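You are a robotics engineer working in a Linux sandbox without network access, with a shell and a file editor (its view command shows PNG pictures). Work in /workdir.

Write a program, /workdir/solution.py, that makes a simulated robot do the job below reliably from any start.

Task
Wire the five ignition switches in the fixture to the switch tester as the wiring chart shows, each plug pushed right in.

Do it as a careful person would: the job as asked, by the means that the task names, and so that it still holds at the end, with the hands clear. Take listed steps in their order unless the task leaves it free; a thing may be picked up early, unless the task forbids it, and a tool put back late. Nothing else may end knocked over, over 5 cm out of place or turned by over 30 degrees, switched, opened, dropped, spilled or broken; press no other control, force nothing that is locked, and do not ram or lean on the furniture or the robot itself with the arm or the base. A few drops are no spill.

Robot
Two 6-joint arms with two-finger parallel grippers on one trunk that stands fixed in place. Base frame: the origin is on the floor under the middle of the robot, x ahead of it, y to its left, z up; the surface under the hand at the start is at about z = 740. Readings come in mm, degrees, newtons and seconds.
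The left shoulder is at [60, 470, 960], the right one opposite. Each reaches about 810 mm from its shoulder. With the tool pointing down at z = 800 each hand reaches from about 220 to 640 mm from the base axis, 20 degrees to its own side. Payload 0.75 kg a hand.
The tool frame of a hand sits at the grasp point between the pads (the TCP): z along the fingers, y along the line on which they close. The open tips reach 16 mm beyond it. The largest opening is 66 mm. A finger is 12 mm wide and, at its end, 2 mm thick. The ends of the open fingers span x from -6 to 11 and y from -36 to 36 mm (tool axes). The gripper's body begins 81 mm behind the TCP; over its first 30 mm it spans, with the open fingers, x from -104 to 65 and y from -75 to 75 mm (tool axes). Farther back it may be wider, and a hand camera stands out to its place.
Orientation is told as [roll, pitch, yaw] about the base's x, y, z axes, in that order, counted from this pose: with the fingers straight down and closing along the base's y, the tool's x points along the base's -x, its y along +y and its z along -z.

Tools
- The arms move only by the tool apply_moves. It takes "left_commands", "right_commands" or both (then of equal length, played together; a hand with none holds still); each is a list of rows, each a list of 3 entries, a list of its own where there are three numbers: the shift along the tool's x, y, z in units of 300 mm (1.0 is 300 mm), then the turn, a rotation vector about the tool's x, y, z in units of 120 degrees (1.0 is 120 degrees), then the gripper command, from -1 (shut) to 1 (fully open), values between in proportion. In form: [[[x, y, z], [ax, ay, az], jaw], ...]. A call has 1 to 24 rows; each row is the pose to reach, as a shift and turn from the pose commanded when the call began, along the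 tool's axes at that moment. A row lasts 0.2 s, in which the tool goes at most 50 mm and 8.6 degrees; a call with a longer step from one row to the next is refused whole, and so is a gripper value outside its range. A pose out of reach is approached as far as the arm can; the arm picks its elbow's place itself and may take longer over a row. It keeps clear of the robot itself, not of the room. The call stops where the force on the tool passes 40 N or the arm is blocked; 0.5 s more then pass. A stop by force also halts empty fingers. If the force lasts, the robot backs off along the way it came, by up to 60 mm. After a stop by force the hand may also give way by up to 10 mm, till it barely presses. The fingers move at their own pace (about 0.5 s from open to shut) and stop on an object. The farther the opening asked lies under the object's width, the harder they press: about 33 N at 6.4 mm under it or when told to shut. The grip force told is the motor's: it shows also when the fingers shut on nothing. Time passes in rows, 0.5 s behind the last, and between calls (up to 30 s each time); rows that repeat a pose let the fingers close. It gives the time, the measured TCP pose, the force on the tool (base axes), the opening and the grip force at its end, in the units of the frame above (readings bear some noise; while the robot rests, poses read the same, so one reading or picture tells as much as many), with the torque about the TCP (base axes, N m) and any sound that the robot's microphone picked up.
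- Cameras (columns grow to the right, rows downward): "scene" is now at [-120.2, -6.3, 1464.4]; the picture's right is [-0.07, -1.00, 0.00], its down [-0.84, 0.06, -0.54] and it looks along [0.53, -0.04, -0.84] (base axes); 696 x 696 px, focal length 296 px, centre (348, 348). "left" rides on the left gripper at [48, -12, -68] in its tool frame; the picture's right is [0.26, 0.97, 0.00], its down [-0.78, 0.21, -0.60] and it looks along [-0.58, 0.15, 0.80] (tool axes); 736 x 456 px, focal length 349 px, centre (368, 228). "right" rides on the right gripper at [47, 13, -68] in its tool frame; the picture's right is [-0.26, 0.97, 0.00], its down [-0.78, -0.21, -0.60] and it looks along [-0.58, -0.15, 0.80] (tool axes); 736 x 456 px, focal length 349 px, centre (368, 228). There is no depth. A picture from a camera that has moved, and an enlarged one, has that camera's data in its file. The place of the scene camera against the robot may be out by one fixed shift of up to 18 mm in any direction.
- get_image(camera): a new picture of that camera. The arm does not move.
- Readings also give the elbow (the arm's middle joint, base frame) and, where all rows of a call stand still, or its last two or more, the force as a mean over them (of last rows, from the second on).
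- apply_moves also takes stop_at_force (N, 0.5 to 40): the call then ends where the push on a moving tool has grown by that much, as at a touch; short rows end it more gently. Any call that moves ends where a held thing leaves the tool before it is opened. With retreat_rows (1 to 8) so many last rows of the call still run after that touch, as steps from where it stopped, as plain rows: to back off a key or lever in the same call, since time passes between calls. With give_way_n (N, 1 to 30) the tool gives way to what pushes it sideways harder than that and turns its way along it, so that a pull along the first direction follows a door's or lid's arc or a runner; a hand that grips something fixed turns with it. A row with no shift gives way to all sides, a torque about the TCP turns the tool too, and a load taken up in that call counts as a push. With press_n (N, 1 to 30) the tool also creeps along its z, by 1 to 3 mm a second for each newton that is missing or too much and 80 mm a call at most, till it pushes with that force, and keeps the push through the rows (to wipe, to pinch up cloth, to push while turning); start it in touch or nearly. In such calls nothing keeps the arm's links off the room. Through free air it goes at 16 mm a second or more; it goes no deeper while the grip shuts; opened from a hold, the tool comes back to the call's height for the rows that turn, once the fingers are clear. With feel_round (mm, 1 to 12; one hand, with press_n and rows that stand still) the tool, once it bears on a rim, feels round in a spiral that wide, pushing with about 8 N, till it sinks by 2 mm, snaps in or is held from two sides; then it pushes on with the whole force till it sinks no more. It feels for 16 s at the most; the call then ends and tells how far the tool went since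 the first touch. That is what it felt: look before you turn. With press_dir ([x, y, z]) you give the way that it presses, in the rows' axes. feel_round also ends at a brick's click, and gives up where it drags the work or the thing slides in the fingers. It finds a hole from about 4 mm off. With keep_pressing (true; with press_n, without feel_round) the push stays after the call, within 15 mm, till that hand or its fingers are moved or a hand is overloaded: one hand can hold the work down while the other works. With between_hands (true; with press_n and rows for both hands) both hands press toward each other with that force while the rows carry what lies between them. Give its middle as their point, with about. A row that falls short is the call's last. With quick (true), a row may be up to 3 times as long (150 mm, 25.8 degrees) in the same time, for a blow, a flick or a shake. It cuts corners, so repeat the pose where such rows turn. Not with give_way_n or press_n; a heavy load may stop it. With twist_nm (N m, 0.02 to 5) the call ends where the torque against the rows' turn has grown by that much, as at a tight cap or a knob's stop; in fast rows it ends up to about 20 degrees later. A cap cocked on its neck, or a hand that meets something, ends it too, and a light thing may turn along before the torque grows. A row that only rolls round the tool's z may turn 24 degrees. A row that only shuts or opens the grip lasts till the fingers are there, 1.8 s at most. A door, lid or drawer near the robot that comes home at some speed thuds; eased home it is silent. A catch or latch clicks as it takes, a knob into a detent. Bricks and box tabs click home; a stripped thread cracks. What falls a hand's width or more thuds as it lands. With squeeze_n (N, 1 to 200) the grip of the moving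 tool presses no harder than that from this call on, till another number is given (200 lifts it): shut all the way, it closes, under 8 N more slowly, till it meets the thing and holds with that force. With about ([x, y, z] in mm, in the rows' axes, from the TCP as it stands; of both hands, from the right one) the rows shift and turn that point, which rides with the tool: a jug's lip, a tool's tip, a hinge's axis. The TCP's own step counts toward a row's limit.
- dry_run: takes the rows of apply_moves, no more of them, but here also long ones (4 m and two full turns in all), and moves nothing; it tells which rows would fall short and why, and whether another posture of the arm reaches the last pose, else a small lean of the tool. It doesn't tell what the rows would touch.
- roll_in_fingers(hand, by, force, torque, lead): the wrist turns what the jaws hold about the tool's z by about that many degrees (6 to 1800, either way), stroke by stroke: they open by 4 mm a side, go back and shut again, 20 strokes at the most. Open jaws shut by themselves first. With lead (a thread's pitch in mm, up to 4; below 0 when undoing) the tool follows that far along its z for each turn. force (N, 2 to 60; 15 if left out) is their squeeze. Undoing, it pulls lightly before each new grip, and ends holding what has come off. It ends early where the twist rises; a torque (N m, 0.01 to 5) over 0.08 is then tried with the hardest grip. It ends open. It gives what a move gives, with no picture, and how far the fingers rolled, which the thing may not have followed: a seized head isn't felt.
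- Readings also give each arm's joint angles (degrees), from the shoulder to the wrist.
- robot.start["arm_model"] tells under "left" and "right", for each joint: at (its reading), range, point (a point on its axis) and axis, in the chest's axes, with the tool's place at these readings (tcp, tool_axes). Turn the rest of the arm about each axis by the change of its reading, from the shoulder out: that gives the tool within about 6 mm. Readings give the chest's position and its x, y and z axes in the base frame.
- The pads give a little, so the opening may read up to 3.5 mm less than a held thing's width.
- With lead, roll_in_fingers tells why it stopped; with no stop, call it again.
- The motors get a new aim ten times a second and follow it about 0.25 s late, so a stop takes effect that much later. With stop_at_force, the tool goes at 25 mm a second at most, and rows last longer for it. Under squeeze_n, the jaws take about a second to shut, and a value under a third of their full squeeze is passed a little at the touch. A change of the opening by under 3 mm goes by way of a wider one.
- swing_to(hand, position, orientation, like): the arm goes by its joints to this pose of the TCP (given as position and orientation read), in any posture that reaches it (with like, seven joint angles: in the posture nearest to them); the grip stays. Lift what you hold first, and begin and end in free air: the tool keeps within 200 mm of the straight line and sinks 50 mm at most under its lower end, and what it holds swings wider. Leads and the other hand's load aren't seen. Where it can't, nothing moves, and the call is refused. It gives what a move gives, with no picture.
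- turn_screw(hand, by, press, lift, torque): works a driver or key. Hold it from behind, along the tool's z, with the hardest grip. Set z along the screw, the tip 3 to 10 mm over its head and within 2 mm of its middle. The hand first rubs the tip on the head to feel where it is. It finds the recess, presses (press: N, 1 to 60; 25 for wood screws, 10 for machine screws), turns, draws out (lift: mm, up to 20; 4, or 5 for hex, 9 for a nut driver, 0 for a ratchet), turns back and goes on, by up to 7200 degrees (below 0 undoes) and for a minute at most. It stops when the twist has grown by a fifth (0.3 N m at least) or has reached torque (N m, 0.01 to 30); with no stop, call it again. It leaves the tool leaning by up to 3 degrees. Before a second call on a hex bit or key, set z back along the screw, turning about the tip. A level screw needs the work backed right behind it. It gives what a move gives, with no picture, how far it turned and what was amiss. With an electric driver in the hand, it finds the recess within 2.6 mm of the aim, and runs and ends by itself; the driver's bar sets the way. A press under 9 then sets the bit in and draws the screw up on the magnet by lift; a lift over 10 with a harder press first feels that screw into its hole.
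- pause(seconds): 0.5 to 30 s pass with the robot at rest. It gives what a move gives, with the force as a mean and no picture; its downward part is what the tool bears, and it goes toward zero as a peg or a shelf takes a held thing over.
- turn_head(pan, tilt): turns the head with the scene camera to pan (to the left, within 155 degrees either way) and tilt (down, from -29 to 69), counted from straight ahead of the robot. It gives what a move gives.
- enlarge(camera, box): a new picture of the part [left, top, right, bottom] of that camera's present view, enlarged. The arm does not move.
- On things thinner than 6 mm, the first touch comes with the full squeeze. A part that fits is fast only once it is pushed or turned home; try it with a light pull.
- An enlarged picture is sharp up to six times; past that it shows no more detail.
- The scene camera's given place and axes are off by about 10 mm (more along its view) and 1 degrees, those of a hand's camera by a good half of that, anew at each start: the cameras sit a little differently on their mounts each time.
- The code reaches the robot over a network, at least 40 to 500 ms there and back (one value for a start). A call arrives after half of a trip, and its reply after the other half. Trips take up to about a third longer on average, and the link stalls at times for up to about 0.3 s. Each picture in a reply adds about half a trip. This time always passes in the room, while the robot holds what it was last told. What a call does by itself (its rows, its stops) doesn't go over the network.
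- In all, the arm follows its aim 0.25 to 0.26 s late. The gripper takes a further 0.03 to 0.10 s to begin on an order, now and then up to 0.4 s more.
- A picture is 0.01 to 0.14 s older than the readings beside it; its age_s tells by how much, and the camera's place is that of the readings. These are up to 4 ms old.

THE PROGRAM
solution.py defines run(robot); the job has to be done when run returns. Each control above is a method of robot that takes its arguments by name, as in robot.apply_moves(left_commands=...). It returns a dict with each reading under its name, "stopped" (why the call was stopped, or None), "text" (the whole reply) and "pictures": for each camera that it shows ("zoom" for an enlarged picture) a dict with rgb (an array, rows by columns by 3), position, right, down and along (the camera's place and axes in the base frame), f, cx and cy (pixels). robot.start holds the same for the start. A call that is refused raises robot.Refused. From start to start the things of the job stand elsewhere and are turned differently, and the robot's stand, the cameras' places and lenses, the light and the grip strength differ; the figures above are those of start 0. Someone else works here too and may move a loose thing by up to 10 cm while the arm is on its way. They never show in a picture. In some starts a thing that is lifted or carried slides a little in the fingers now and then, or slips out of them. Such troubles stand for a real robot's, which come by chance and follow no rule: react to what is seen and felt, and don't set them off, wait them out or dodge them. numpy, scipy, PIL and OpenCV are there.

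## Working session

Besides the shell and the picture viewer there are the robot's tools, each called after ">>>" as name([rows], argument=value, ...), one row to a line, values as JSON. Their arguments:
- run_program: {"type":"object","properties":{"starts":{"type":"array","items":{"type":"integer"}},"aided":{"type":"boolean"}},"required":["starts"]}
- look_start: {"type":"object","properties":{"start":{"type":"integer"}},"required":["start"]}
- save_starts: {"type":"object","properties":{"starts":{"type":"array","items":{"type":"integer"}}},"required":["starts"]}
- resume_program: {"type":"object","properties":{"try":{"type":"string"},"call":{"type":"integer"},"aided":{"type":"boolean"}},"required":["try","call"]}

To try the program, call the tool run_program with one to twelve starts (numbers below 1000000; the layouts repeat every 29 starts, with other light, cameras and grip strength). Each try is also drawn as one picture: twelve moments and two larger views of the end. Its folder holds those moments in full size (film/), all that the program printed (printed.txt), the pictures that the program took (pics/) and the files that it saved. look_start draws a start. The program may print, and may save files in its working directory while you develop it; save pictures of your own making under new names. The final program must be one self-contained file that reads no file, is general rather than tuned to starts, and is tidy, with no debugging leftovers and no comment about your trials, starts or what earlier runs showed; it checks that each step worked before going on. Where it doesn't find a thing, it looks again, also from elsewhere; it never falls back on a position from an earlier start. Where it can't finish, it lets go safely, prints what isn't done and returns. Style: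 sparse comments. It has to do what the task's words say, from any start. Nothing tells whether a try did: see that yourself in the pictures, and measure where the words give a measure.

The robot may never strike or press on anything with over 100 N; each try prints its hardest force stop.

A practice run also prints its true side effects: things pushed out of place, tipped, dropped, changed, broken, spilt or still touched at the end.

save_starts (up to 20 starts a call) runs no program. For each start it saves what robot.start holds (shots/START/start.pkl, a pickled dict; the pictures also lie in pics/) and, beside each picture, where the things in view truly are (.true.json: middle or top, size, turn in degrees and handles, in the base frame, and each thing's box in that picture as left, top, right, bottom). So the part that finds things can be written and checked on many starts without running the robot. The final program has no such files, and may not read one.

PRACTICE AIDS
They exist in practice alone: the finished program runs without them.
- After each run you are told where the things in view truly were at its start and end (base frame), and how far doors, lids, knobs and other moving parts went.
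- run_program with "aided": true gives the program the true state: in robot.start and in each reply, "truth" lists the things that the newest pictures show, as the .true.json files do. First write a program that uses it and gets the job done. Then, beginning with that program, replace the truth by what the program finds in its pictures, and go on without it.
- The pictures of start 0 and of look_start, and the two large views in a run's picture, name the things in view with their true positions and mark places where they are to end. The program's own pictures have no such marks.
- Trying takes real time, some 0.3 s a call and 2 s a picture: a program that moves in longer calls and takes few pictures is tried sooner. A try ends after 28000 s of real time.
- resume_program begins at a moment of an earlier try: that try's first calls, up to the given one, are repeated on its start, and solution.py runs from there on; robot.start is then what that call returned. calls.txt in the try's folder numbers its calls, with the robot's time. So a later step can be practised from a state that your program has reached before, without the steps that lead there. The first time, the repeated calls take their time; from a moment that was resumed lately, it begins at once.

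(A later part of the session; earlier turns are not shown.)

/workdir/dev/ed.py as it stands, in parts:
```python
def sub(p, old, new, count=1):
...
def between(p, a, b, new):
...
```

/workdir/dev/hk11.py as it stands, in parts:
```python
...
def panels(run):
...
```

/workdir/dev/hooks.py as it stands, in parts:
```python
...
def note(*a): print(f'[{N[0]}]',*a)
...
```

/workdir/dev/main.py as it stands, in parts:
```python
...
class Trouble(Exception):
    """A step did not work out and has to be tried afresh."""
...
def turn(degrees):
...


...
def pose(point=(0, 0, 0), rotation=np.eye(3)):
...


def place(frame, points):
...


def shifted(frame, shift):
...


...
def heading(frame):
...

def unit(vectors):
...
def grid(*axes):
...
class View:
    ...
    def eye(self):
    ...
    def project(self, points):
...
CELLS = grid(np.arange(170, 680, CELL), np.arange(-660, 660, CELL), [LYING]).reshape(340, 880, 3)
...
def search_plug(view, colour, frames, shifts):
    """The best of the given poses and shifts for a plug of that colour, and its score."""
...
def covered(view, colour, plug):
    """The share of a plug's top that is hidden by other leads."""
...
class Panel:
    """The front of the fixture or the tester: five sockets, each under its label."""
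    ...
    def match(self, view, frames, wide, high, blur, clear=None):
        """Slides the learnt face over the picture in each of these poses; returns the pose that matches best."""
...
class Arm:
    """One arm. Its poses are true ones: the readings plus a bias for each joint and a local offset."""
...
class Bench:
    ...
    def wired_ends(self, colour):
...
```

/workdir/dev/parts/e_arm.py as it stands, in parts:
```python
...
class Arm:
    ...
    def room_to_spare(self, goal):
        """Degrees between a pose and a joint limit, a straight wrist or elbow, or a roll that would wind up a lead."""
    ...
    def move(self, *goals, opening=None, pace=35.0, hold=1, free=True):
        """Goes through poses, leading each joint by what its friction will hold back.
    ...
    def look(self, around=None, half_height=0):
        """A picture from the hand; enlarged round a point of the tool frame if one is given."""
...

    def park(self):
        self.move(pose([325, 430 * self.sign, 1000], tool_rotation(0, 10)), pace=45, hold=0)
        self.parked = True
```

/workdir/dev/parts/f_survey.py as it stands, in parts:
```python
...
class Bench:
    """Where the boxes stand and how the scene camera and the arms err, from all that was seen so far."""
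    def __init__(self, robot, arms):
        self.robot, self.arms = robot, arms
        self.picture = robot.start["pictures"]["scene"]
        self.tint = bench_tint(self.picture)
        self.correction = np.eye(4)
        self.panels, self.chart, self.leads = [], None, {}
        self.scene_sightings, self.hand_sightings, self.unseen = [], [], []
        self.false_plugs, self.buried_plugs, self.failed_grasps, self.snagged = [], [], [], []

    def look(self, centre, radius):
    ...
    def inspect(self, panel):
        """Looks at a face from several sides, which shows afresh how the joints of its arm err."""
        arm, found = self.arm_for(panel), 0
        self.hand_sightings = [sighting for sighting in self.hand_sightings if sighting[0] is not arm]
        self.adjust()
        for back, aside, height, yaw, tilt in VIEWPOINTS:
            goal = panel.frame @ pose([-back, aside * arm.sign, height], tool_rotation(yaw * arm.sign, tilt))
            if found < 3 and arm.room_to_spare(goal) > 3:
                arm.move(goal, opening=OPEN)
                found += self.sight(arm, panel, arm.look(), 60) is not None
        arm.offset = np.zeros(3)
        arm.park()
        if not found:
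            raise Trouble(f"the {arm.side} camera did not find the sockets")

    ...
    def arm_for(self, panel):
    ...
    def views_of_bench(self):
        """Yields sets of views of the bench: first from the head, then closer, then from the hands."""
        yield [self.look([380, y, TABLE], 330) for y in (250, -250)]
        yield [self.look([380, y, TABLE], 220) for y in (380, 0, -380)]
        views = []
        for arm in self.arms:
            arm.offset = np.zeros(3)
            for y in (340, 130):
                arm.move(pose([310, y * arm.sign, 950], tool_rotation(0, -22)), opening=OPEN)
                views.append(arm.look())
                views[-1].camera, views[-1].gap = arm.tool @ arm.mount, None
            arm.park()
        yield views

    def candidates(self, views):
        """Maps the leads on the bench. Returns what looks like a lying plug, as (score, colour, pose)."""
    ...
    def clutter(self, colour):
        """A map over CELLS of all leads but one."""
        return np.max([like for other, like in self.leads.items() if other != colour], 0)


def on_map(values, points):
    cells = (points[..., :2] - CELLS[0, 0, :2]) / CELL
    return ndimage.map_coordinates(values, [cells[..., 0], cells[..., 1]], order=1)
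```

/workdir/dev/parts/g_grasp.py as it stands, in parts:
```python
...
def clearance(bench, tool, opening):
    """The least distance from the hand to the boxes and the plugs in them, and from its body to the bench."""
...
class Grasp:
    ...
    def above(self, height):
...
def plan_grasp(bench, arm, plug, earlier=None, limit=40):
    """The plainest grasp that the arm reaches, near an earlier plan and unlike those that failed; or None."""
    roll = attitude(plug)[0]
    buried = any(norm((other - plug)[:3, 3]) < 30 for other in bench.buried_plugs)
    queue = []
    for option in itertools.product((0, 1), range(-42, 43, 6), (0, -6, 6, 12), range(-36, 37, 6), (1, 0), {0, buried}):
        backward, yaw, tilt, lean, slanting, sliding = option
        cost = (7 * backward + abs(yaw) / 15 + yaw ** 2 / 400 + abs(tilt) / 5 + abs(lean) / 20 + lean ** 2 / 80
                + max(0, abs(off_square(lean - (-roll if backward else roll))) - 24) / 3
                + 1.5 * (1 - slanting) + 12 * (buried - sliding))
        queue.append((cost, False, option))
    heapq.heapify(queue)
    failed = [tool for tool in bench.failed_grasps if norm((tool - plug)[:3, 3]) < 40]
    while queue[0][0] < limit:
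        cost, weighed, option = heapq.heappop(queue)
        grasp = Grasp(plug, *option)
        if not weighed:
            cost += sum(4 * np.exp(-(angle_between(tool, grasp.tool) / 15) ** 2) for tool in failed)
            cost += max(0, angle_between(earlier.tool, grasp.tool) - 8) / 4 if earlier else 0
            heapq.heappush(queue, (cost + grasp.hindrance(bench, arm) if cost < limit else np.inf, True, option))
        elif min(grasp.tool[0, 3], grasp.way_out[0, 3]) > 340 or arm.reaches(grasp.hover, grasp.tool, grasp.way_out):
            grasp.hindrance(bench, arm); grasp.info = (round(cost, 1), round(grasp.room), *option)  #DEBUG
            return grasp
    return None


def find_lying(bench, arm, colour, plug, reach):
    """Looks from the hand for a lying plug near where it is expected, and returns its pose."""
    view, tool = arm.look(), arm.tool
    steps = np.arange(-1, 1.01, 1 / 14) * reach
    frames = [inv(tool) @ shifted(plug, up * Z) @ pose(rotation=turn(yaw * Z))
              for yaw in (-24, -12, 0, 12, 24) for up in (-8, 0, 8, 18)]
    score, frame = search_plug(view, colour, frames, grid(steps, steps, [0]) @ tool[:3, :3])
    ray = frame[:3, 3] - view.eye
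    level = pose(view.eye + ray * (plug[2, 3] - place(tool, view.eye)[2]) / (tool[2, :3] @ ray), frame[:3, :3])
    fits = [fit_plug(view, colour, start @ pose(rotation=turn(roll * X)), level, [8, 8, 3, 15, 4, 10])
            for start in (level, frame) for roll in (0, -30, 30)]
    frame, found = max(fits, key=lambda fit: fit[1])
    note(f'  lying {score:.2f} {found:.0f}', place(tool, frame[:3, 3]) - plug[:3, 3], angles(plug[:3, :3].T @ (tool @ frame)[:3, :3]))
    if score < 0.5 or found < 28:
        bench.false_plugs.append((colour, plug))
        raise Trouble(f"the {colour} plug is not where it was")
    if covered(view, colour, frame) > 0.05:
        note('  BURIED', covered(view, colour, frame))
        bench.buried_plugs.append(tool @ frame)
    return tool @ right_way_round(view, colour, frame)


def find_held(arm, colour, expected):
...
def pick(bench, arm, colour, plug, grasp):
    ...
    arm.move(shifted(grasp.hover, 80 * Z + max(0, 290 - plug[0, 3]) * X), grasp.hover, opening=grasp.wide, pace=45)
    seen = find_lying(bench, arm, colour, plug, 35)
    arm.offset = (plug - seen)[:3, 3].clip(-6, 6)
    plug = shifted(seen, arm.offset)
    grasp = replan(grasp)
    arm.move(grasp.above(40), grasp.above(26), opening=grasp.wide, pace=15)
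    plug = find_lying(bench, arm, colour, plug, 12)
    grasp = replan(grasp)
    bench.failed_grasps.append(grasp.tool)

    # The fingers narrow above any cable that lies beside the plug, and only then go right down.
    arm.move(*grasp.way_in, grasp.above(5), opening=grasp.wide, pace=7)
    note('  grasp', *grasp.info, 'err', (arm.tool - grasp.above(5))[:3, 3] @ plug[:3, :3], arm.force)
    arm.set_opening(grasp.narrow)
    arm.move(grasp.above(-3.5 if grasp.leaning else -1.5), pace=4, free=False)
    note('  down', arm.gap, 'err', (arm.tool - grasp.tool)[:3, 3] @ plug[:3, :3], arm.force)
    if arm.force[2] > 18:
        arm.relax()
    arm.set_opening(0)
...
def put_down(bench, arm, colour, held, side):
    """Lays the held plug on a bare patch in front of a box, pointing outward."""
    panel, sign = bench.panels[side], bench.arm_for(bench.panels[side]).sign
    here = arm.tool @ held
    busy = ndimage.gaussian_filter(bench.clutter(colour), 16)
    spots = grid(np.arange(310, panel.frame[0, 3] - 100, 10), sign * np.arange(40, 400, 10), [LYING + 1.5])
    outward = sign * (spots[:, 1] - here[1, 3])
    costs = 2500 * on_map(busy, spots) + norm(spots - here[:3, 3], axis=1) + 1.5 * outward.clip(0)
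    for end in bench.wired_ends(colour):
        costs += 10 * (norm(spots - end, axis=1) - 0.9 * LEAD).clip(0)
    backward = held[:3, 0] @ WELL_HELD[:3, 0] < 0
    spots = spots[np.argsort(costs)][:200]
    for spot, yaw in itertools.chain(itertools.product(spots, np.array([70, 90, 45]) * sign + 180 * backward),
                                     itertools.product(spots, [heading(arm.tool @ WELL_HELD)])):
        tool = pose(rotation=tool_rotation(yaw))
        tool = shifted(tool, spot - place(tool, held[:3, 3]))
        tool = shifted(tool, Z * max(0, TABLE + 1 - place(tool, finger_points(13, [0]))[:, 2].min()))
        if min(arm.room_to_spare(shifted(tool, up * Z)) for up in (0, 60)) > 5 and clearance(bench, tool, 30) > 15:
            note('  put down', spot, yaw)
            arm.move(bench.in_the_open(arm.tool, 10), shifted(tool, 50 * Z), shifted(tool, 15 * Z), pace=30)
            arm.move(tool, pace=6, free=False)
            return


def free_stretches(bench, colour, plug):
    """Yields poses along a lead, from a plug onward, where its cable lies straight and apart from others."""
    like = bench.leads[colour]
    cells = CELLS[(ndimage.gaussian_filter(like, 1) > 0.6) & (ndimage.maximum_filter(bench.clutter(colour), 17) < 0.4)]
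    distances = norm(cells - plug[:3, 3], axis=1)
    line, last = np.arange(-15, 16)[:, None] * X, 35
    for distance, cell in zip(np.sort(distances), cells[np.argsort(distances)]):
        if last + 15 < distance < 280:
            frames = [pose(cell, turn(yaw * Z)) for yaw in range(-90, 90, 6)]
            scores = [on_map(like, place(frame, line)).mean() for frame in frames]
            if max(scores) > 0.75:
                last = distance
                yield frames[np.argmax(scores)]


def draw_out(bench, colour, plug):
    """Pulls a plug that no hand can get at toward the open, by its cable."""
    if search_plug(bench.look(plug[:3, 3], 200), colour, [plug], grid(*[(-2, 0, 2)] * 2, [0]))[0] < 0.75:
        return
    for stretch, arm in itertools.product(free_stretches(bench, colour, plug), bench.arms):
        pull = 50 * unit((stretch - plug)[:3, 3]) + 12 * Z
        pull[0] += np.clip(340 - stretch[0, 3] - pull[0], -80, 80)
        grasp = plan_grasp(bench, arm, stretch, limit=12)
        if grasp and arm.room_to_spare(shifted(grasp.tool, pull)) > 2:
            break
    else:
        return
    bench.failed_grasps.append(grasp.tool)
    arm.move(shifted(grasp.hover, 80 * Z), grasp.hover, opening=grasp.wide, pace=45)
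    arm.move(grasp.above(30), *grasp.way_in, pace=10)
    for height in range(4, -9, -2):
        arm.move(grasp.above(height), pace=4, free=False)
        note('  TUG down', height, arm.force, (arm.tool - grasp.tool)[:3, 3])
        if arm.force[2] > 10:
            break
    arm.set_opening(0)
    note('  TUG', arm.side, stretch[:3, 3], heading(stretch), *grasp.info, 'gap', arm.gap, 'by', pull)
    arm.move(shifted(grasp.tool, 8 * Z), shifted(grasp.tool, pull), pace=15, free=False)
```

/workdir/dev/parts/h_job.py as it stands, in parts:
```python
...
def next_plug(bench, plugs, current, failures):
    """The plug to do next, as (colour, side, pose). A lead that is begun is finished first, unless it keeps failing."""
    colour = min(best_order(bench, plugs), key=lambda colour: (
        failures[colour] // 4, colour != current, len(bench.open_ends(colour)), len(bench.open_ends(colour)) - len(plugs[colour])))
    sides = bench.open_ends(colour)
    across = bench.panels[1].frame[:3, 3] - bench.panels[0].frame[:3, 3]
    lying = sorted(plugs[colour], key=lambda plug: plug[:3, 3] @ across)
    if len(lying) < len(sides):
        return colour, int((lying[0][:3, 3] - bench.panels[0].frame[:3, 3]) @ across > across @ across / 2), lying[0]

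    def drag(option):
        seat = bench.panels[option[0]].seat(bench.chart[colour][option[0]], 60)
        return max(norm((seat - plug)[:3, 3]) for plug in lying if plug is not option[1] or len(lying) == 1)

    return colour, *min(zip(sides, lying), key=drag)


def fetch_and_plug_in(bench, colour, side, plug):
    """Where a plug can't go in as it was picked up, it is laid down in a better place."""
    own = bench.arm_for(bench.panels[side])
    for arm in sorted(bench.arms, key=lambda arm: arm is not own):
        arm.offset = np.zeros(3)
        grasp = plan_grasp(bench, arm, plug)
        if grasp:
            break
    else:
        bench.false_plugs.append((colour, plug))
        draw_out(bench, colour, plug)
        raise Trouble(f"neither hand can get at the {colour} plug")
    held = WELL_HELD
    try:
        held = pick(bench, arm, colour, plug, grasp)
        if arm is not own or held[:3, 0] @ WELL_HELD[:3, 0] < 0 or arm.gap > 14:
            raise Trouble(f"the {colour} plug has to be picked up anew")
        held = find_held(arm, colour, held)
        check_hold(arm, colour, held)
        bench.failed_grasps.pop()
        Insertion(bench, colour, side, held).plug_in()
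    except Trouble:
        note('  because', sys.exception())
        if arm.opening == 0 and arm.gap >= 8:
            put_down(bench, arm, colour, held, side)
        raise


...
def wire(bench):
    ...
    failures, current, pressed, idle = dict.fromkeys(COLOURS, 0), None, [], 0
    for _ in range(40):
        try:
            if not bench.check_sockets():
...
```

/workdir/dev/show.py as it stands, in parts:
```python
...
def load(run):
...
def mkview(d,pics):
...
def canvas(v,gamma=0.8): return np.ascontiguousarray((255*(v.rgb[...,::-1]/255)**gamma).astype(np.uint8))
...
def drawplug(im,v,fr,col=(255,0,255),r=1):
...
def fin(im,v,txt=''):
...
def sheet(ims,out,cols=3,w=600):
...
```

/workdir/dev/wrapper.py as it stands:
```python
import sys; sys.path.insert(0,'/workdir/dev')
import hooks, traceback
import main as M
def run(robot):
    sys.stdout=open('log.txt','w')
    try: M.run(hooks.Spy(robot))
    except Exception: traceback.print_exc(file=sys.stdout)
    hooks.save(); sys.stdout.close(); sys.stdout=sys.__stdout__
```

```bash
cd /workdir/dev && cp -r parts parts_029 && python3 - <<'EOF'
from ed import *
sub('f_survey.py', '''        self.false_plugs, self.buried_plugs, self.failed_grasps, self.snagged = [], [], [], []
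''', '''        self.false_plugs, self.buried_plugs, self.failed_grasps = [], [], []
        self.snagged, self.drawn_out = [], []
''')
sub('f_survey.py', '''        return np.max([like for other, like in self.leads.items() if other != colour], 0)
''', '''        return np.max([like for other, like in self.leads.items() if other != colour], 0)

    def crowding(self, colour, spots):
        """A cost for places on the bench that are near other leads, the boxes or the front edge."""
        near_boxes = sum((110 - norm(np.abs(place(inv(panel.frame), spots)[:, :2] - [45, 0]).clip([45, 135]) - [45, 135], axis=1)).clip(0)
                         for panel in self.panels)
        near_leads = on_map(ndimage.gaussian_filter(self.clutter(colour), 16), spots)
        return 2500 * near_leads + 3 * near_boxes + 3 * (310 - spots[:, 0]).clip(0)

    def is_buried(self, plug):
        return any(norm((other - plug)[:3, 3]) < 30 for other in self.buried_plugs)
''')
sub('g_grasp.py', '''    buried = any(norm((other - plug)[:3, 3]) < 30 for other in bench.buried_plugs)
''', '''    buried = bench.is_buried(plug)
''')
sub('g_grasp.py', '''        bench.buried_plugs.append(tool @ frame)
''', '''        bench.buried_plugs.append(tool @ frame)
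        if bench.drawn_out.count(colour) < 2:
            raise Trouble(f"another lead lies over the {colour} plug")
''')
between('g_grasp.py', 'def free_stretches', '    bench.failed_grasps.append(grasp.tool)\n    arm.move(shifted(grasp.hover, 80 * Z), grasp.hover, opening=grasp.wide, pace=45)\n    arm.move(grasp.above(30)', '''def free_stretches(bench, colour, plug):
    """Yields poses along a lead, from a plug onward, where its cable lies straight and apart from others."""
    like, line = bench.leads[colour], np.arange(-15, 16)[:, None] * X
    for width in (31, 17):
        apart = ndimage.maximum_filter(bench.clutter(colour), width) < 0.4
        cells = CELLS[apart & (ndimage.gaussian_filter(like, 1) > 0.6)]
        distances, last = norm(cells - plug[:3, 3], axis=1), 35
        for distance, cell in zip(np.sort(distances), cells[np.argsort(distances)]):
            if last + 15 < distance < 280:
                frames = [pose(cell, turn(yaw * Z)) for yaw in range(-90, 90, 6)]
                scores = [on_map(like, place(frame, line)).mean() for frame in frames]
                if max(scores) > 0.75:
                    last = distance
                    yield frames[np.argmax(scores)]


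def best_pull(bench, colour, plug, grip):
    """The shift of a point on a cable that takes the plug, trailing behind it, to the most open place."""
    pulls = grid(range(-90, 91, 10), range(-90, 91, 10), [0])
    ways = grip + pulls - plug
    drawn = norm(ways, axis=1) - norm(grip - plug)
    costs = bench.crowding(colour, plug + drawn[:, None] * unit(ways)) + 0.5 * bench.crowding(colour, grip + pulls)
    return pulls[np.argmin(costs + 0.5 * norm(pulls, axis=1) + 10 * (45 - drawn).clip(0))] + 12 * Z


def draw_out(bench, colour, plug):
    """Pulls a plug that is hard to get at into the open, by its cable. Tells whether there was a way to."""
    bench.drawn_out.append(colour)
    for stretch, arm in itertools.product(free_stretches(bench, colour, plug), bench.arms):
        grasp = plan_grasp(bench, arm, stretch, limit=12)
        if grasp:
            end = shifted(grasp.tool, best_pull(bench, colour, plug[:3, 3], stretch[:3, 3]))
            if arm.room_to_spare(end) > 2 and clearance(bench, end, grasp.wide) > 5:
                break
    else:
        return False
''')
sub('g_grasp.py', '''    note('  TUG', arm.side, stretch[:3, 3], heading(stretch), *grasp.info, 'gap', arm.gap, 'by', pull)
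    arm.move(shifted(grasp.tool, 8 * Z), shifted(grasp.tool, pull), pace=15, free=False)
''', '''    note('  TUG', arm.side, stretch[:3, 3], heading(stretch), *grasp.info, 'gap', arm.gap, 'by', (end - grasp.tool)[:3, 3])
    arm.move(shifted(grasp.tool, 8 * Z), end, pace=15, free=False)
    return True
''')
sub('h_job.py', '''    own = bench.arm_for(bench.panels[side])
    for arm in sorted(bench.arms, key=lambda arm: arm is not own):
        arm.offset = np.zeros(3)
        grasp = plan_grasp(bench, arm, plug)
        if grasp:
            break
    else:
        bench.false_plugs.append((colour, plug))
        draw_out(bench, colour, plug)
''', '''    own = bench.arm_for(bench.panels[side])
    if bench.is_buried(plug) and bench.drawn_out.count(colour) < 2 and draw_out(bench, colour, plug):
        return
    for arm in sorted(bench.arms, key=lambda arm: arm is not own):
        grasp = plan_grasp(bench, arm, plug)
        if grasp:
            break
    else:
        bench.false_plugs.append((colour, plug))
        if search_plug(bench.look(plug[:3, 3], 200), colour, [plug], grid(*[(-2, 0, 2)] * 2, [0]))[0] > 0.75:
            draw_out(bench, colour, plug)
''')
sub('e_arm.py', '''    def park(self):
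''', '''    def park(self):
        self.offset = np.zeros(3)
''')
sub('f_survey.py', '''        arm.offset = np.zeros(3)
        arm.park()
        if not found''', '''        arm.park()
        if not found''')
sub('f_survey.py', '''            arm.offset = np.zeros(3)
            for y in (340, 130):''', '''            for y in (340, 130):''')
EOF
grep -n "offset = np.zeros" parts/*.py; sh build.sh; cat hk7.py | head -40
```

```text
parts/e_arm.py:28:        self.bias, self.offset = np.zeros(6), np.zeros(3)
parts/e_arm.py:225:        self.offset = np.zeros(3)
parts/h_job.py:67:        arm.offset = np.zeros(3)
from show import *
import os
np.set_printoptions(precision=1,suppress=True,linewidth=200)
D,L,pics=load('023_start58')
for name,a,k,r,t in L:
    if name=='find_fingers':
        d=a[0]; print('fingers f',d['f'],d['c'],d['camera'][:3,3],d['camera'][:3,2].round(2),None if r is None else (r[:3,3],angles(r[:3,:3])))
    if name=='fit' and a[1]['gap'] is not None and a[1]['view']<34:
        start,prior=a[2],a[3]
        print(a[1]['view'],a[1]['camera'][:3,3],'start',place(inv(prior),start[:3,3]),angles(prior[:3,:3].T@start[:3,:3]),'seen',place(inv(prior),r[0][:3,3]),angles(prior[:3,:3].T@r[0][:3,:3]),len(r[1]),r[1].mean(0))
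print()
for D in sorted(glob.glob('/workdir/runs/02*')+glob.glob('/workdir/runs/019*')):
    L=pickle.load(open(D+'/log.pkl','rb'))
    out=[]
    for name,a,k,r,t in L:
        if name=='find_fingers' and r is not None:
            d=a[0]; out.append(f"f{d['f']:.0f} {place(inv(r),d['camera'][:3,3])}")
    n=[len(r[1]) for name,a,k,r,t in L if name=='fit' and a[1]['gap'] is not None][:7]
    print(D.split('/')[-1],*out,n)
```

```bash
cd /workdir/dev && python3 - <<'EOF'
from ed import *
between('f_survey.py', '        near_boxes = sum(', '    def is_buried', '''        cost = 2500 * on_map(ndimage.gaussian_filter(self.clutter(colour), 16), spots) + 3 * (310 - spots[:, 0]).clip(0)
        for panel in self.panels:
            beyond = np.abs(place(inv(panel.frame), spots)[:, :2] - [45, 0]) - [45, 135]
            cost += 3 * (100 - norm(beyond.clip(0), axis=1)).clip(0)
        return cost

''')
sub('g_grasp.py', '''    busy = ndimage.gaussian_filter(bench.clutter(colour), 16)
''', '')
sub('g_grasp.py', 'costs = 2500 * on_map(busy, spots) +', 'costs = bench.crowding(colour, spots) +')
EOF
sh build.sh
cat > tug.py <<'EOF'
from show import *
import re
np.set_printoptions(precision=1,suppress=True,linewidth=200)
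M.note=lambda *a:None
class Stop(Exception): pass
class R:
    def __init__(s,st): s.start=st
    def dry_run(s,**k): return {'text':''}
ims=[]
for run,idx in [a.split(':') for a in sys.argv[1:]]:
    idx=int(idx); D,L,pics=load(run)
    line=[l for l in open(D+'/log.txt') if re.match(rf'\[{idx}\] (red|yellow|green|blue|white) [01] ',l)][0]
    colour=line.split()[1]; nums=[float(x) for x in re.findall(r'-?\d+\.?\d*',line)]; plug=pose(nums[2:5],turn(nums[5]*Z))
    st=pickle.load(open(f'/workdir/shots/{int(run.split("start")[1])%29}/start.pkl','rb')); r=R(st)
    arms=[Arm(r,s) for s in ('left','right')]; b=Bench(r,arms)
    P=[a[0] for n,a,k,res,t in L if n=='fit' and a[1]['gap'] is None and a[1]['view'] is not None and a[1]['view']<=idx and a[0]['panel']['light'] is not None]
    ps={}
    for p in P: ps[bool(p['panel']['light'])]=p
    b.panels=[]
    for key in (False,True):
        p=Panel(np.eye(4)); p.__dict__.update(ps[key]['panel']); b.panels.append(p)
    b.chart={'red':(0,1),'yellow':(1,0),'green':(2,3),'blue':(3,4),'white':(4,2)}
    V={a[0]['view']:a[0] for n,a,k,res,t in L if n=='plugs_on_bench' and idx-2<a[0]['view']<=idx}
    views=[mkview(v,pics) for v in V.values()]
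    b.open_ends=lambda c:[]
    b.candidates(views)
    got={}
    def mv(arm,*goals,**k):
        got.setdefault('m',[]).append((arm.side,goals[-1])); 
    for a in arms: a.move=mv.__get__(a); a.set_opening=lambda o:None
    ok=draw_out(b,colour,plug)
    v=min(views,key=lambda v:norm(v.project(plug[:3,3])-np.array(v.grey.shape)/2)); im=canvas(v); drawplug(im,v,plug)
    if ok:
        side,end=got['m'][-1]; g=b.failed_grasps[-1]; s0=place(g,[3.9,0,12]); s1=s0+(end-g)[:3,3]*[1,1,0]
        w=s1-plug[:3,3]; d=norm(w)-norm(s0-plug[:3,3])
        u=v.project([s0,s1,plug[:3,3]+d*unit(w)]).astype(int); cv2.arrowedLine(im,tuple(u[0]),tuple(u[1]),(255,0,255),2); cv2.circle(im,tuple(u[2]),10,(0,0,0),2)
        print(run,colour,plug[:3,3],side,s0,s1-s0,round(d))
    else: print(run,'none')
    ims.append(fin(im,v,run))
sheet(ims,'/workdir/view/a.png',3,600)
EOF
for r in 021_start124 021_start50 021_start66 023_start108 021_start95 017_start8; do echo $r; grep -E "^\[[0-9]+\] (red|yellow|green|blue|white) [01] |BURIED" ../runs/$r/log.txt | cut -c1-60 | grep -B1 BURIED | grep -v BURIED | tr '\n' ' '; echo; done;  grep -E "^\[[0-9]+\] white [01] " ../runs/017_start8/log.txt | head -3
```

```text
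021_start124
[73] blue 1 [ 368.  -112.5  746.4] -88 
021_start50
[58] red 0 [432.1 174.8 746.4] 36 [65] red 0 [400.6 163.5 746.4] 16 
021_start66
[98] blue 1 [ 373.2 -112.5  746.4] -88 [112] blue 1 [ 383.4 -142.9  746.4] -84 [121] blue 1 [ 379.2 -163.1  746.4] -88 
023_start108
[53] red 0 [430.2 180.4 746.4] 56 
021_start95

017_start8

[191] white 0 [231.5 186.4 746.4] 88
[201] white 1 [457.2  16.9 746.4] 0
[205] white 1 [457.2  17.6 746.4] -4
```

```bash
cd /workdir/dev && time python3 tug.py 021_start124:73 021_start50:58 021_start66:98 028_start2051:53 028_start2051:59 017_start8:191
```

```text
021_start124 blue [ 368.  -112.5  746.4] left [337.4  95.4 746.4] [-30.  90.   0.] 94
021_start50 red [432.1 174.8 746.4] left [349.4 110.2 745.6] [-20. -90.   0.] 81
021_start66 blue [ 373.2 -112.5  746.4] left [433.   70.7 745.6] [-80.  90.   0.] 81
028_start2051 red [428.  174.  746.4] left [394.3 125.3 745.6] [-50. -90.   0.] 103
028_start2051 red [447.5 156.  746.4] left [401.6 131.6 745.6] [-60. -90.   0.] 104
017_start8 white [231.5 186.4 746.4] left [228.4 -35.  746.7] [ 60. -70.   0.] 75
real	1m46.597s
user	1m45.993s
sys	0m0.704s
```

View /workdir/view/a.png

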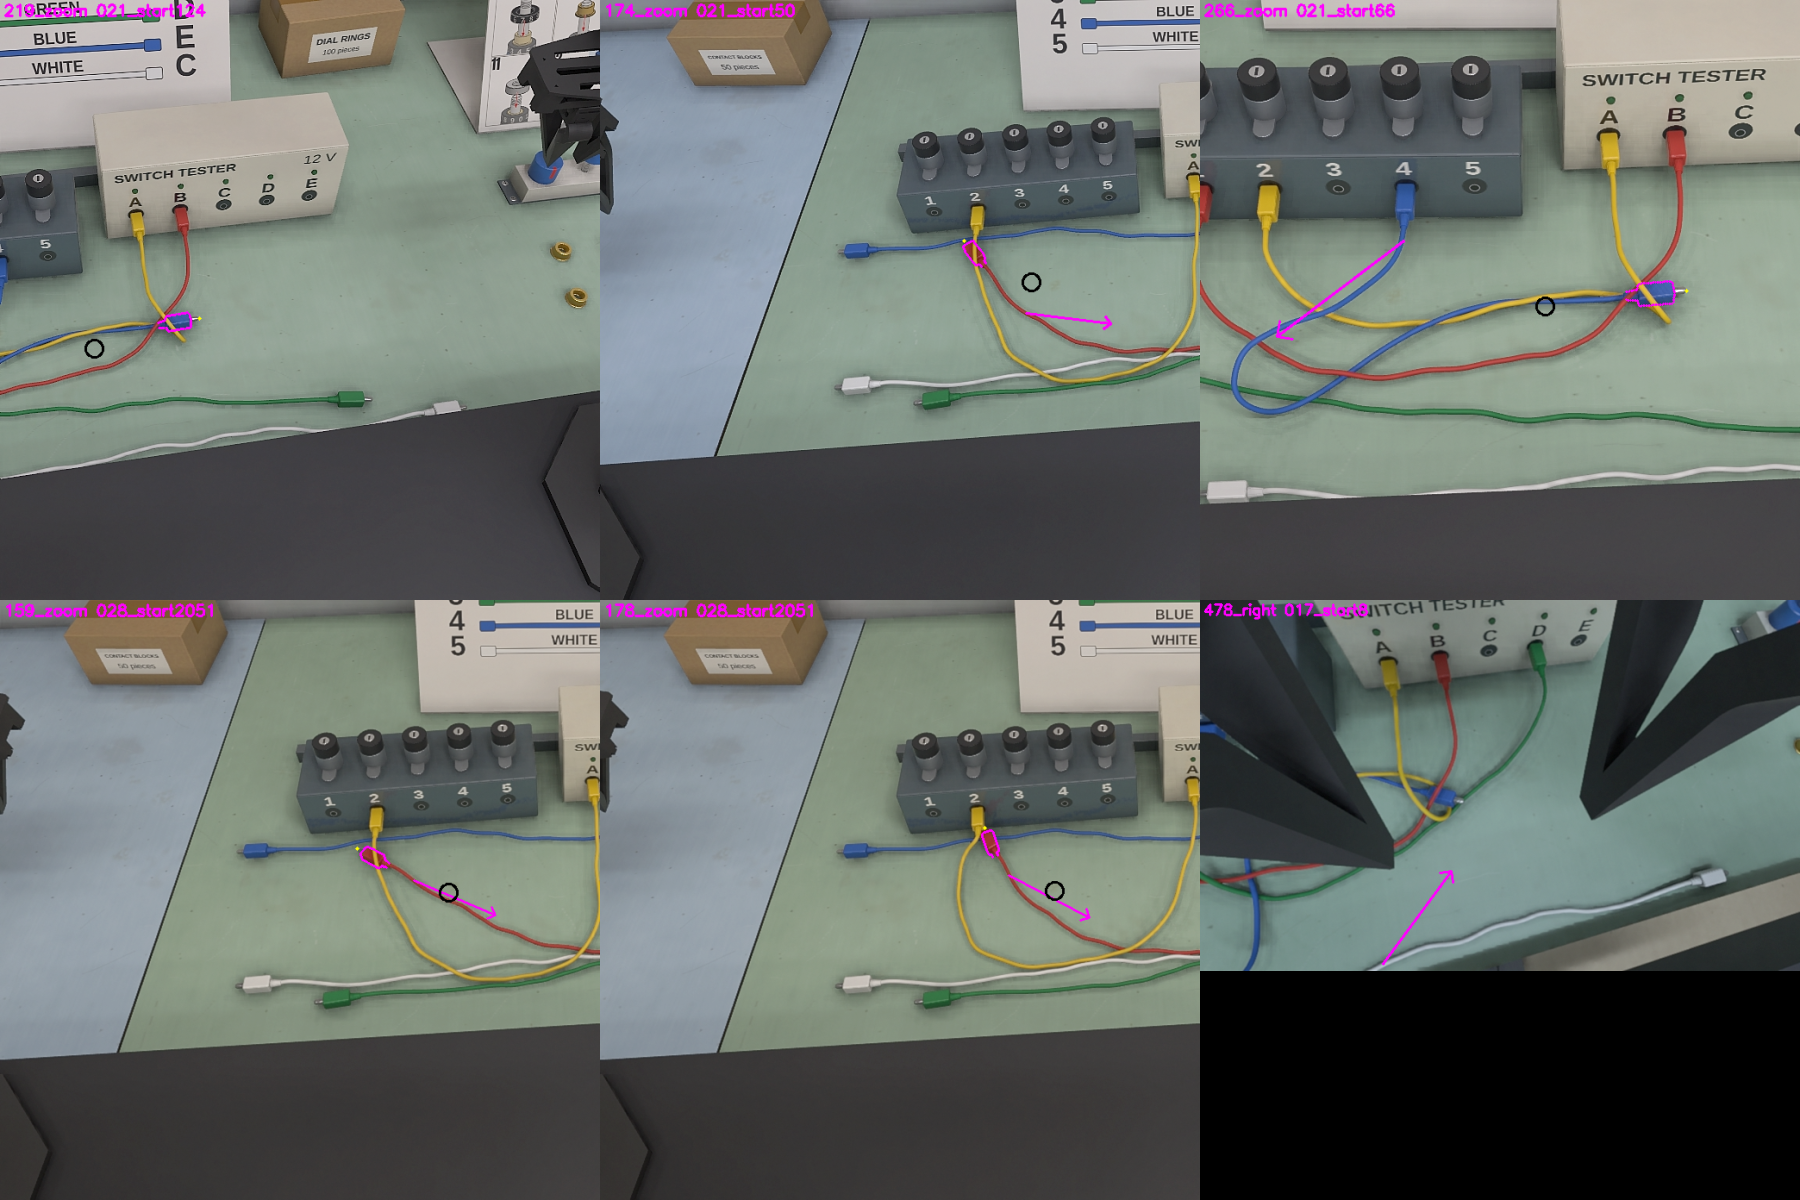

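```bash
cd /workdir/dev && python3 - <<'EOF'
from ed import *
between('g_grasp.py', 'def free_stretches', 'def best_pull', '''def free_stretches(bench, colour, plug, farthest):
    """Yields poses along a lead, from a plug onward, where its cable lies straight and apart from others."""
    like, line = bench.leads[colour], np.arange(-15, 16)[:, None] * X
    lying = ndimage.gaussian_filter(like, 1) > 0.6
    for end in bench.wired_ends(colour):
        lying &= norm(CELLS - end, axis=2) > 150
    for width in (31, 17):
        cells = CELLS[lying & (ndimage.maximum_filter(bench.clutter(colour), width) < 0.4)]
        distances, last = norm(cells - plug[:3, 3], axis=1), 35
        for distance, cell in zip(np.sort(distances), cells[np.argsort(distances)]):
            if last + 15 < distance < farthest:
                frames = [pose(cell, turn(yaw * Z)) for yaw in range(-90, 90, 6)]
                scores = [on_map(like, place(frame, line)).mean() for frame in frames]
                if max(scores) > 0.75:
                    last = distance
                    yield frames[np.argmax(scores)]


''')
sub('g_grasp.py','def draw_out(bench, colour, plug):','def draw_out(bench, colour, plug, farthest):')
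sub('g_grasp.py','free_stretches(bench, colour, plug), bench.arms','free_stretches(bench, colour, plug, farthest), bench.arms')
sub('g_grasp.py','0.5 * norm(pulls, axis=1) + 10','norm(pulls, axis=1) + 10')
sub('h_job.py','< 2 and draw_out(bench, colour, plug):','< 2 and draw_out(bench, colour, plug, 160):')
sub('h_job.py','            draw_out(bench, colour, plug)\n','            draw_out(bench, colour, plug, 280)\n')
EOF
sh build.sh; sed -i 's/ok=draw_out(b,colour,plug)/ok=draw_out(b,colour,plug,280 if colour=="white" else 160)/' tug.py; python3 tug.py 021_start124:73 021_start50:58 021_start66:98 028_start2051:53 017_start8:191; python3 final.py; cd ..; cp dev/wrapper.py solution.py
```

```text
021_start124 none
021_start50 red [432.1 174.8 746.4] left [349.4 110.2 745.6] [-20. -90.   0.] 81
021_start66 none
028_start2051 red [428.  174.  746.4] left [394.3 125.3 745.6] [-50. -90.   0.] 103
017_start8 white [231.5 186.4 746.4] left [228.4 -35.  746.7] [ 50. -50.   0.] 54
undefined {'hold'}
unused set()
1641 lines; long: [717, 1005, 1043, 1051, 1104, 1532, 1542]
```

```bash
cd /workdir/dev && python3 - <<'EOF'
from ed import *
between('g_grasp.py', '    if covered(view, colour, frame) > 0.05:', '    return tool @ right_way_round', '''    if covered(view, colour, frame) > 0.05 and not bench.is_buried(tool @ frame):
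        note('  BURIED', covered(view, colour, frame))
        bench.buried_plugs.append(tool @ frame)
        if bench.drawn_out.count(colour) < 2:
            raise Trouble(f"another lead lies over the {colour} plug")
''')
sub('h_job.py','failures[colour] // 4,','failures[colour] // 6,')
sub('h_job.py','for _ in range(40):','for _ in range(45):')
EOF
sh build.sh; python3 final.py; python3 -c "import main"; cp -r parts parts_030; cat hk9.py | tail -15; python3 - <<'EOF'
import pickle,numpy as np
d=pickle.load(open('/workdir/dev/hk9.pkl','rb'))
print(type(d), list(d.items())[:2] if isinstance(d,dict) else d[:2])
EOF
```

```text
undefined {'hold'}
unused set()
1641 lines; long: [717, 1005, 1043, 1051, 1104, 1532, 1542]
    st=pickle.load(open(f'/workdir/shots/{s}/start.pkl','rb')); out=[]
    for side in ('left','right'):
        arm=Arm(R(st),side); v=View(st['pictures'][side],arm.mount,arm.tint); t=time.time()
        f=find_fingers(v,OPEN)
        out.append((s,side,None if f is None else f[:3,3]@arm.mount[:3,:3],None if f is None else (inv(f)@arm.mount)[:3,3],time.time()-t,arm.tint,bench_tint(st['pictures']['scene']),st['pictures']['scene']['f'],np.median(v.grey)))
    return out
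rows=sum(Pool(2).map(one,range(2000,2080)),[]); pickle.dump(rows,open('hk9.pkl','wb'))
print('none',[r[:2] for r in rows if r[2] is None])
E=np.array([r[2] for r in rows if r[2] is not None]); print('cam axes std',E.std(0),'mean',E.mean(0),'min',E.min(0),'max',E.max(0),'t',np.mean([r[4] for r in rows]))
for side in ('left','right'):
    rr=[r for r in rows if r[1]==side and r[2] is not None]; P=np.array([r[3] for r in rr]); print(side,P.mean(0),P.std(0))
    for k in range(3):
        o=np.argsort(P[:,k]); print('  ',k,[(rr[i][0],str(P[i])) for i in (*o[:3],*o[-2:])])
print('scene f',sorted((r[7],r[0]) for r in rows[::2])[:3],sorted((r[7],r[0]) for r in rows[::2])[-3:])
print('grey',sorted((round(r[8]),r[0],r[1]) for r in rows)[:4],sorted((round(r[8]),r[0],r[1]) for r in rows)[-4:])
<class 'list'> [(2000, 'left', array([-4.3759987 ,  0.80465423, -3.85574889]), array([ 47.90746979,  -7.91205985, -63.36404872]), 0.9645421504974365, array([-0.11993003, -0.13193369], dtype=float32), array([-0.10433292, -0.18986654], dtype=float32), 269.4, np.float32(114.333336)), (2000, 'right', array([-0.75469132, -1.09069674, 16.47561003]), array([ 54.19702877,  15.13744491, -79.96266441]), 0.5946156978607178, array([-0.10478592, -0.13364553], dtype=float32), array([-0.10433292, -0.18986654], dtype=float32), 269.4, np.float32(129.0))]
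```

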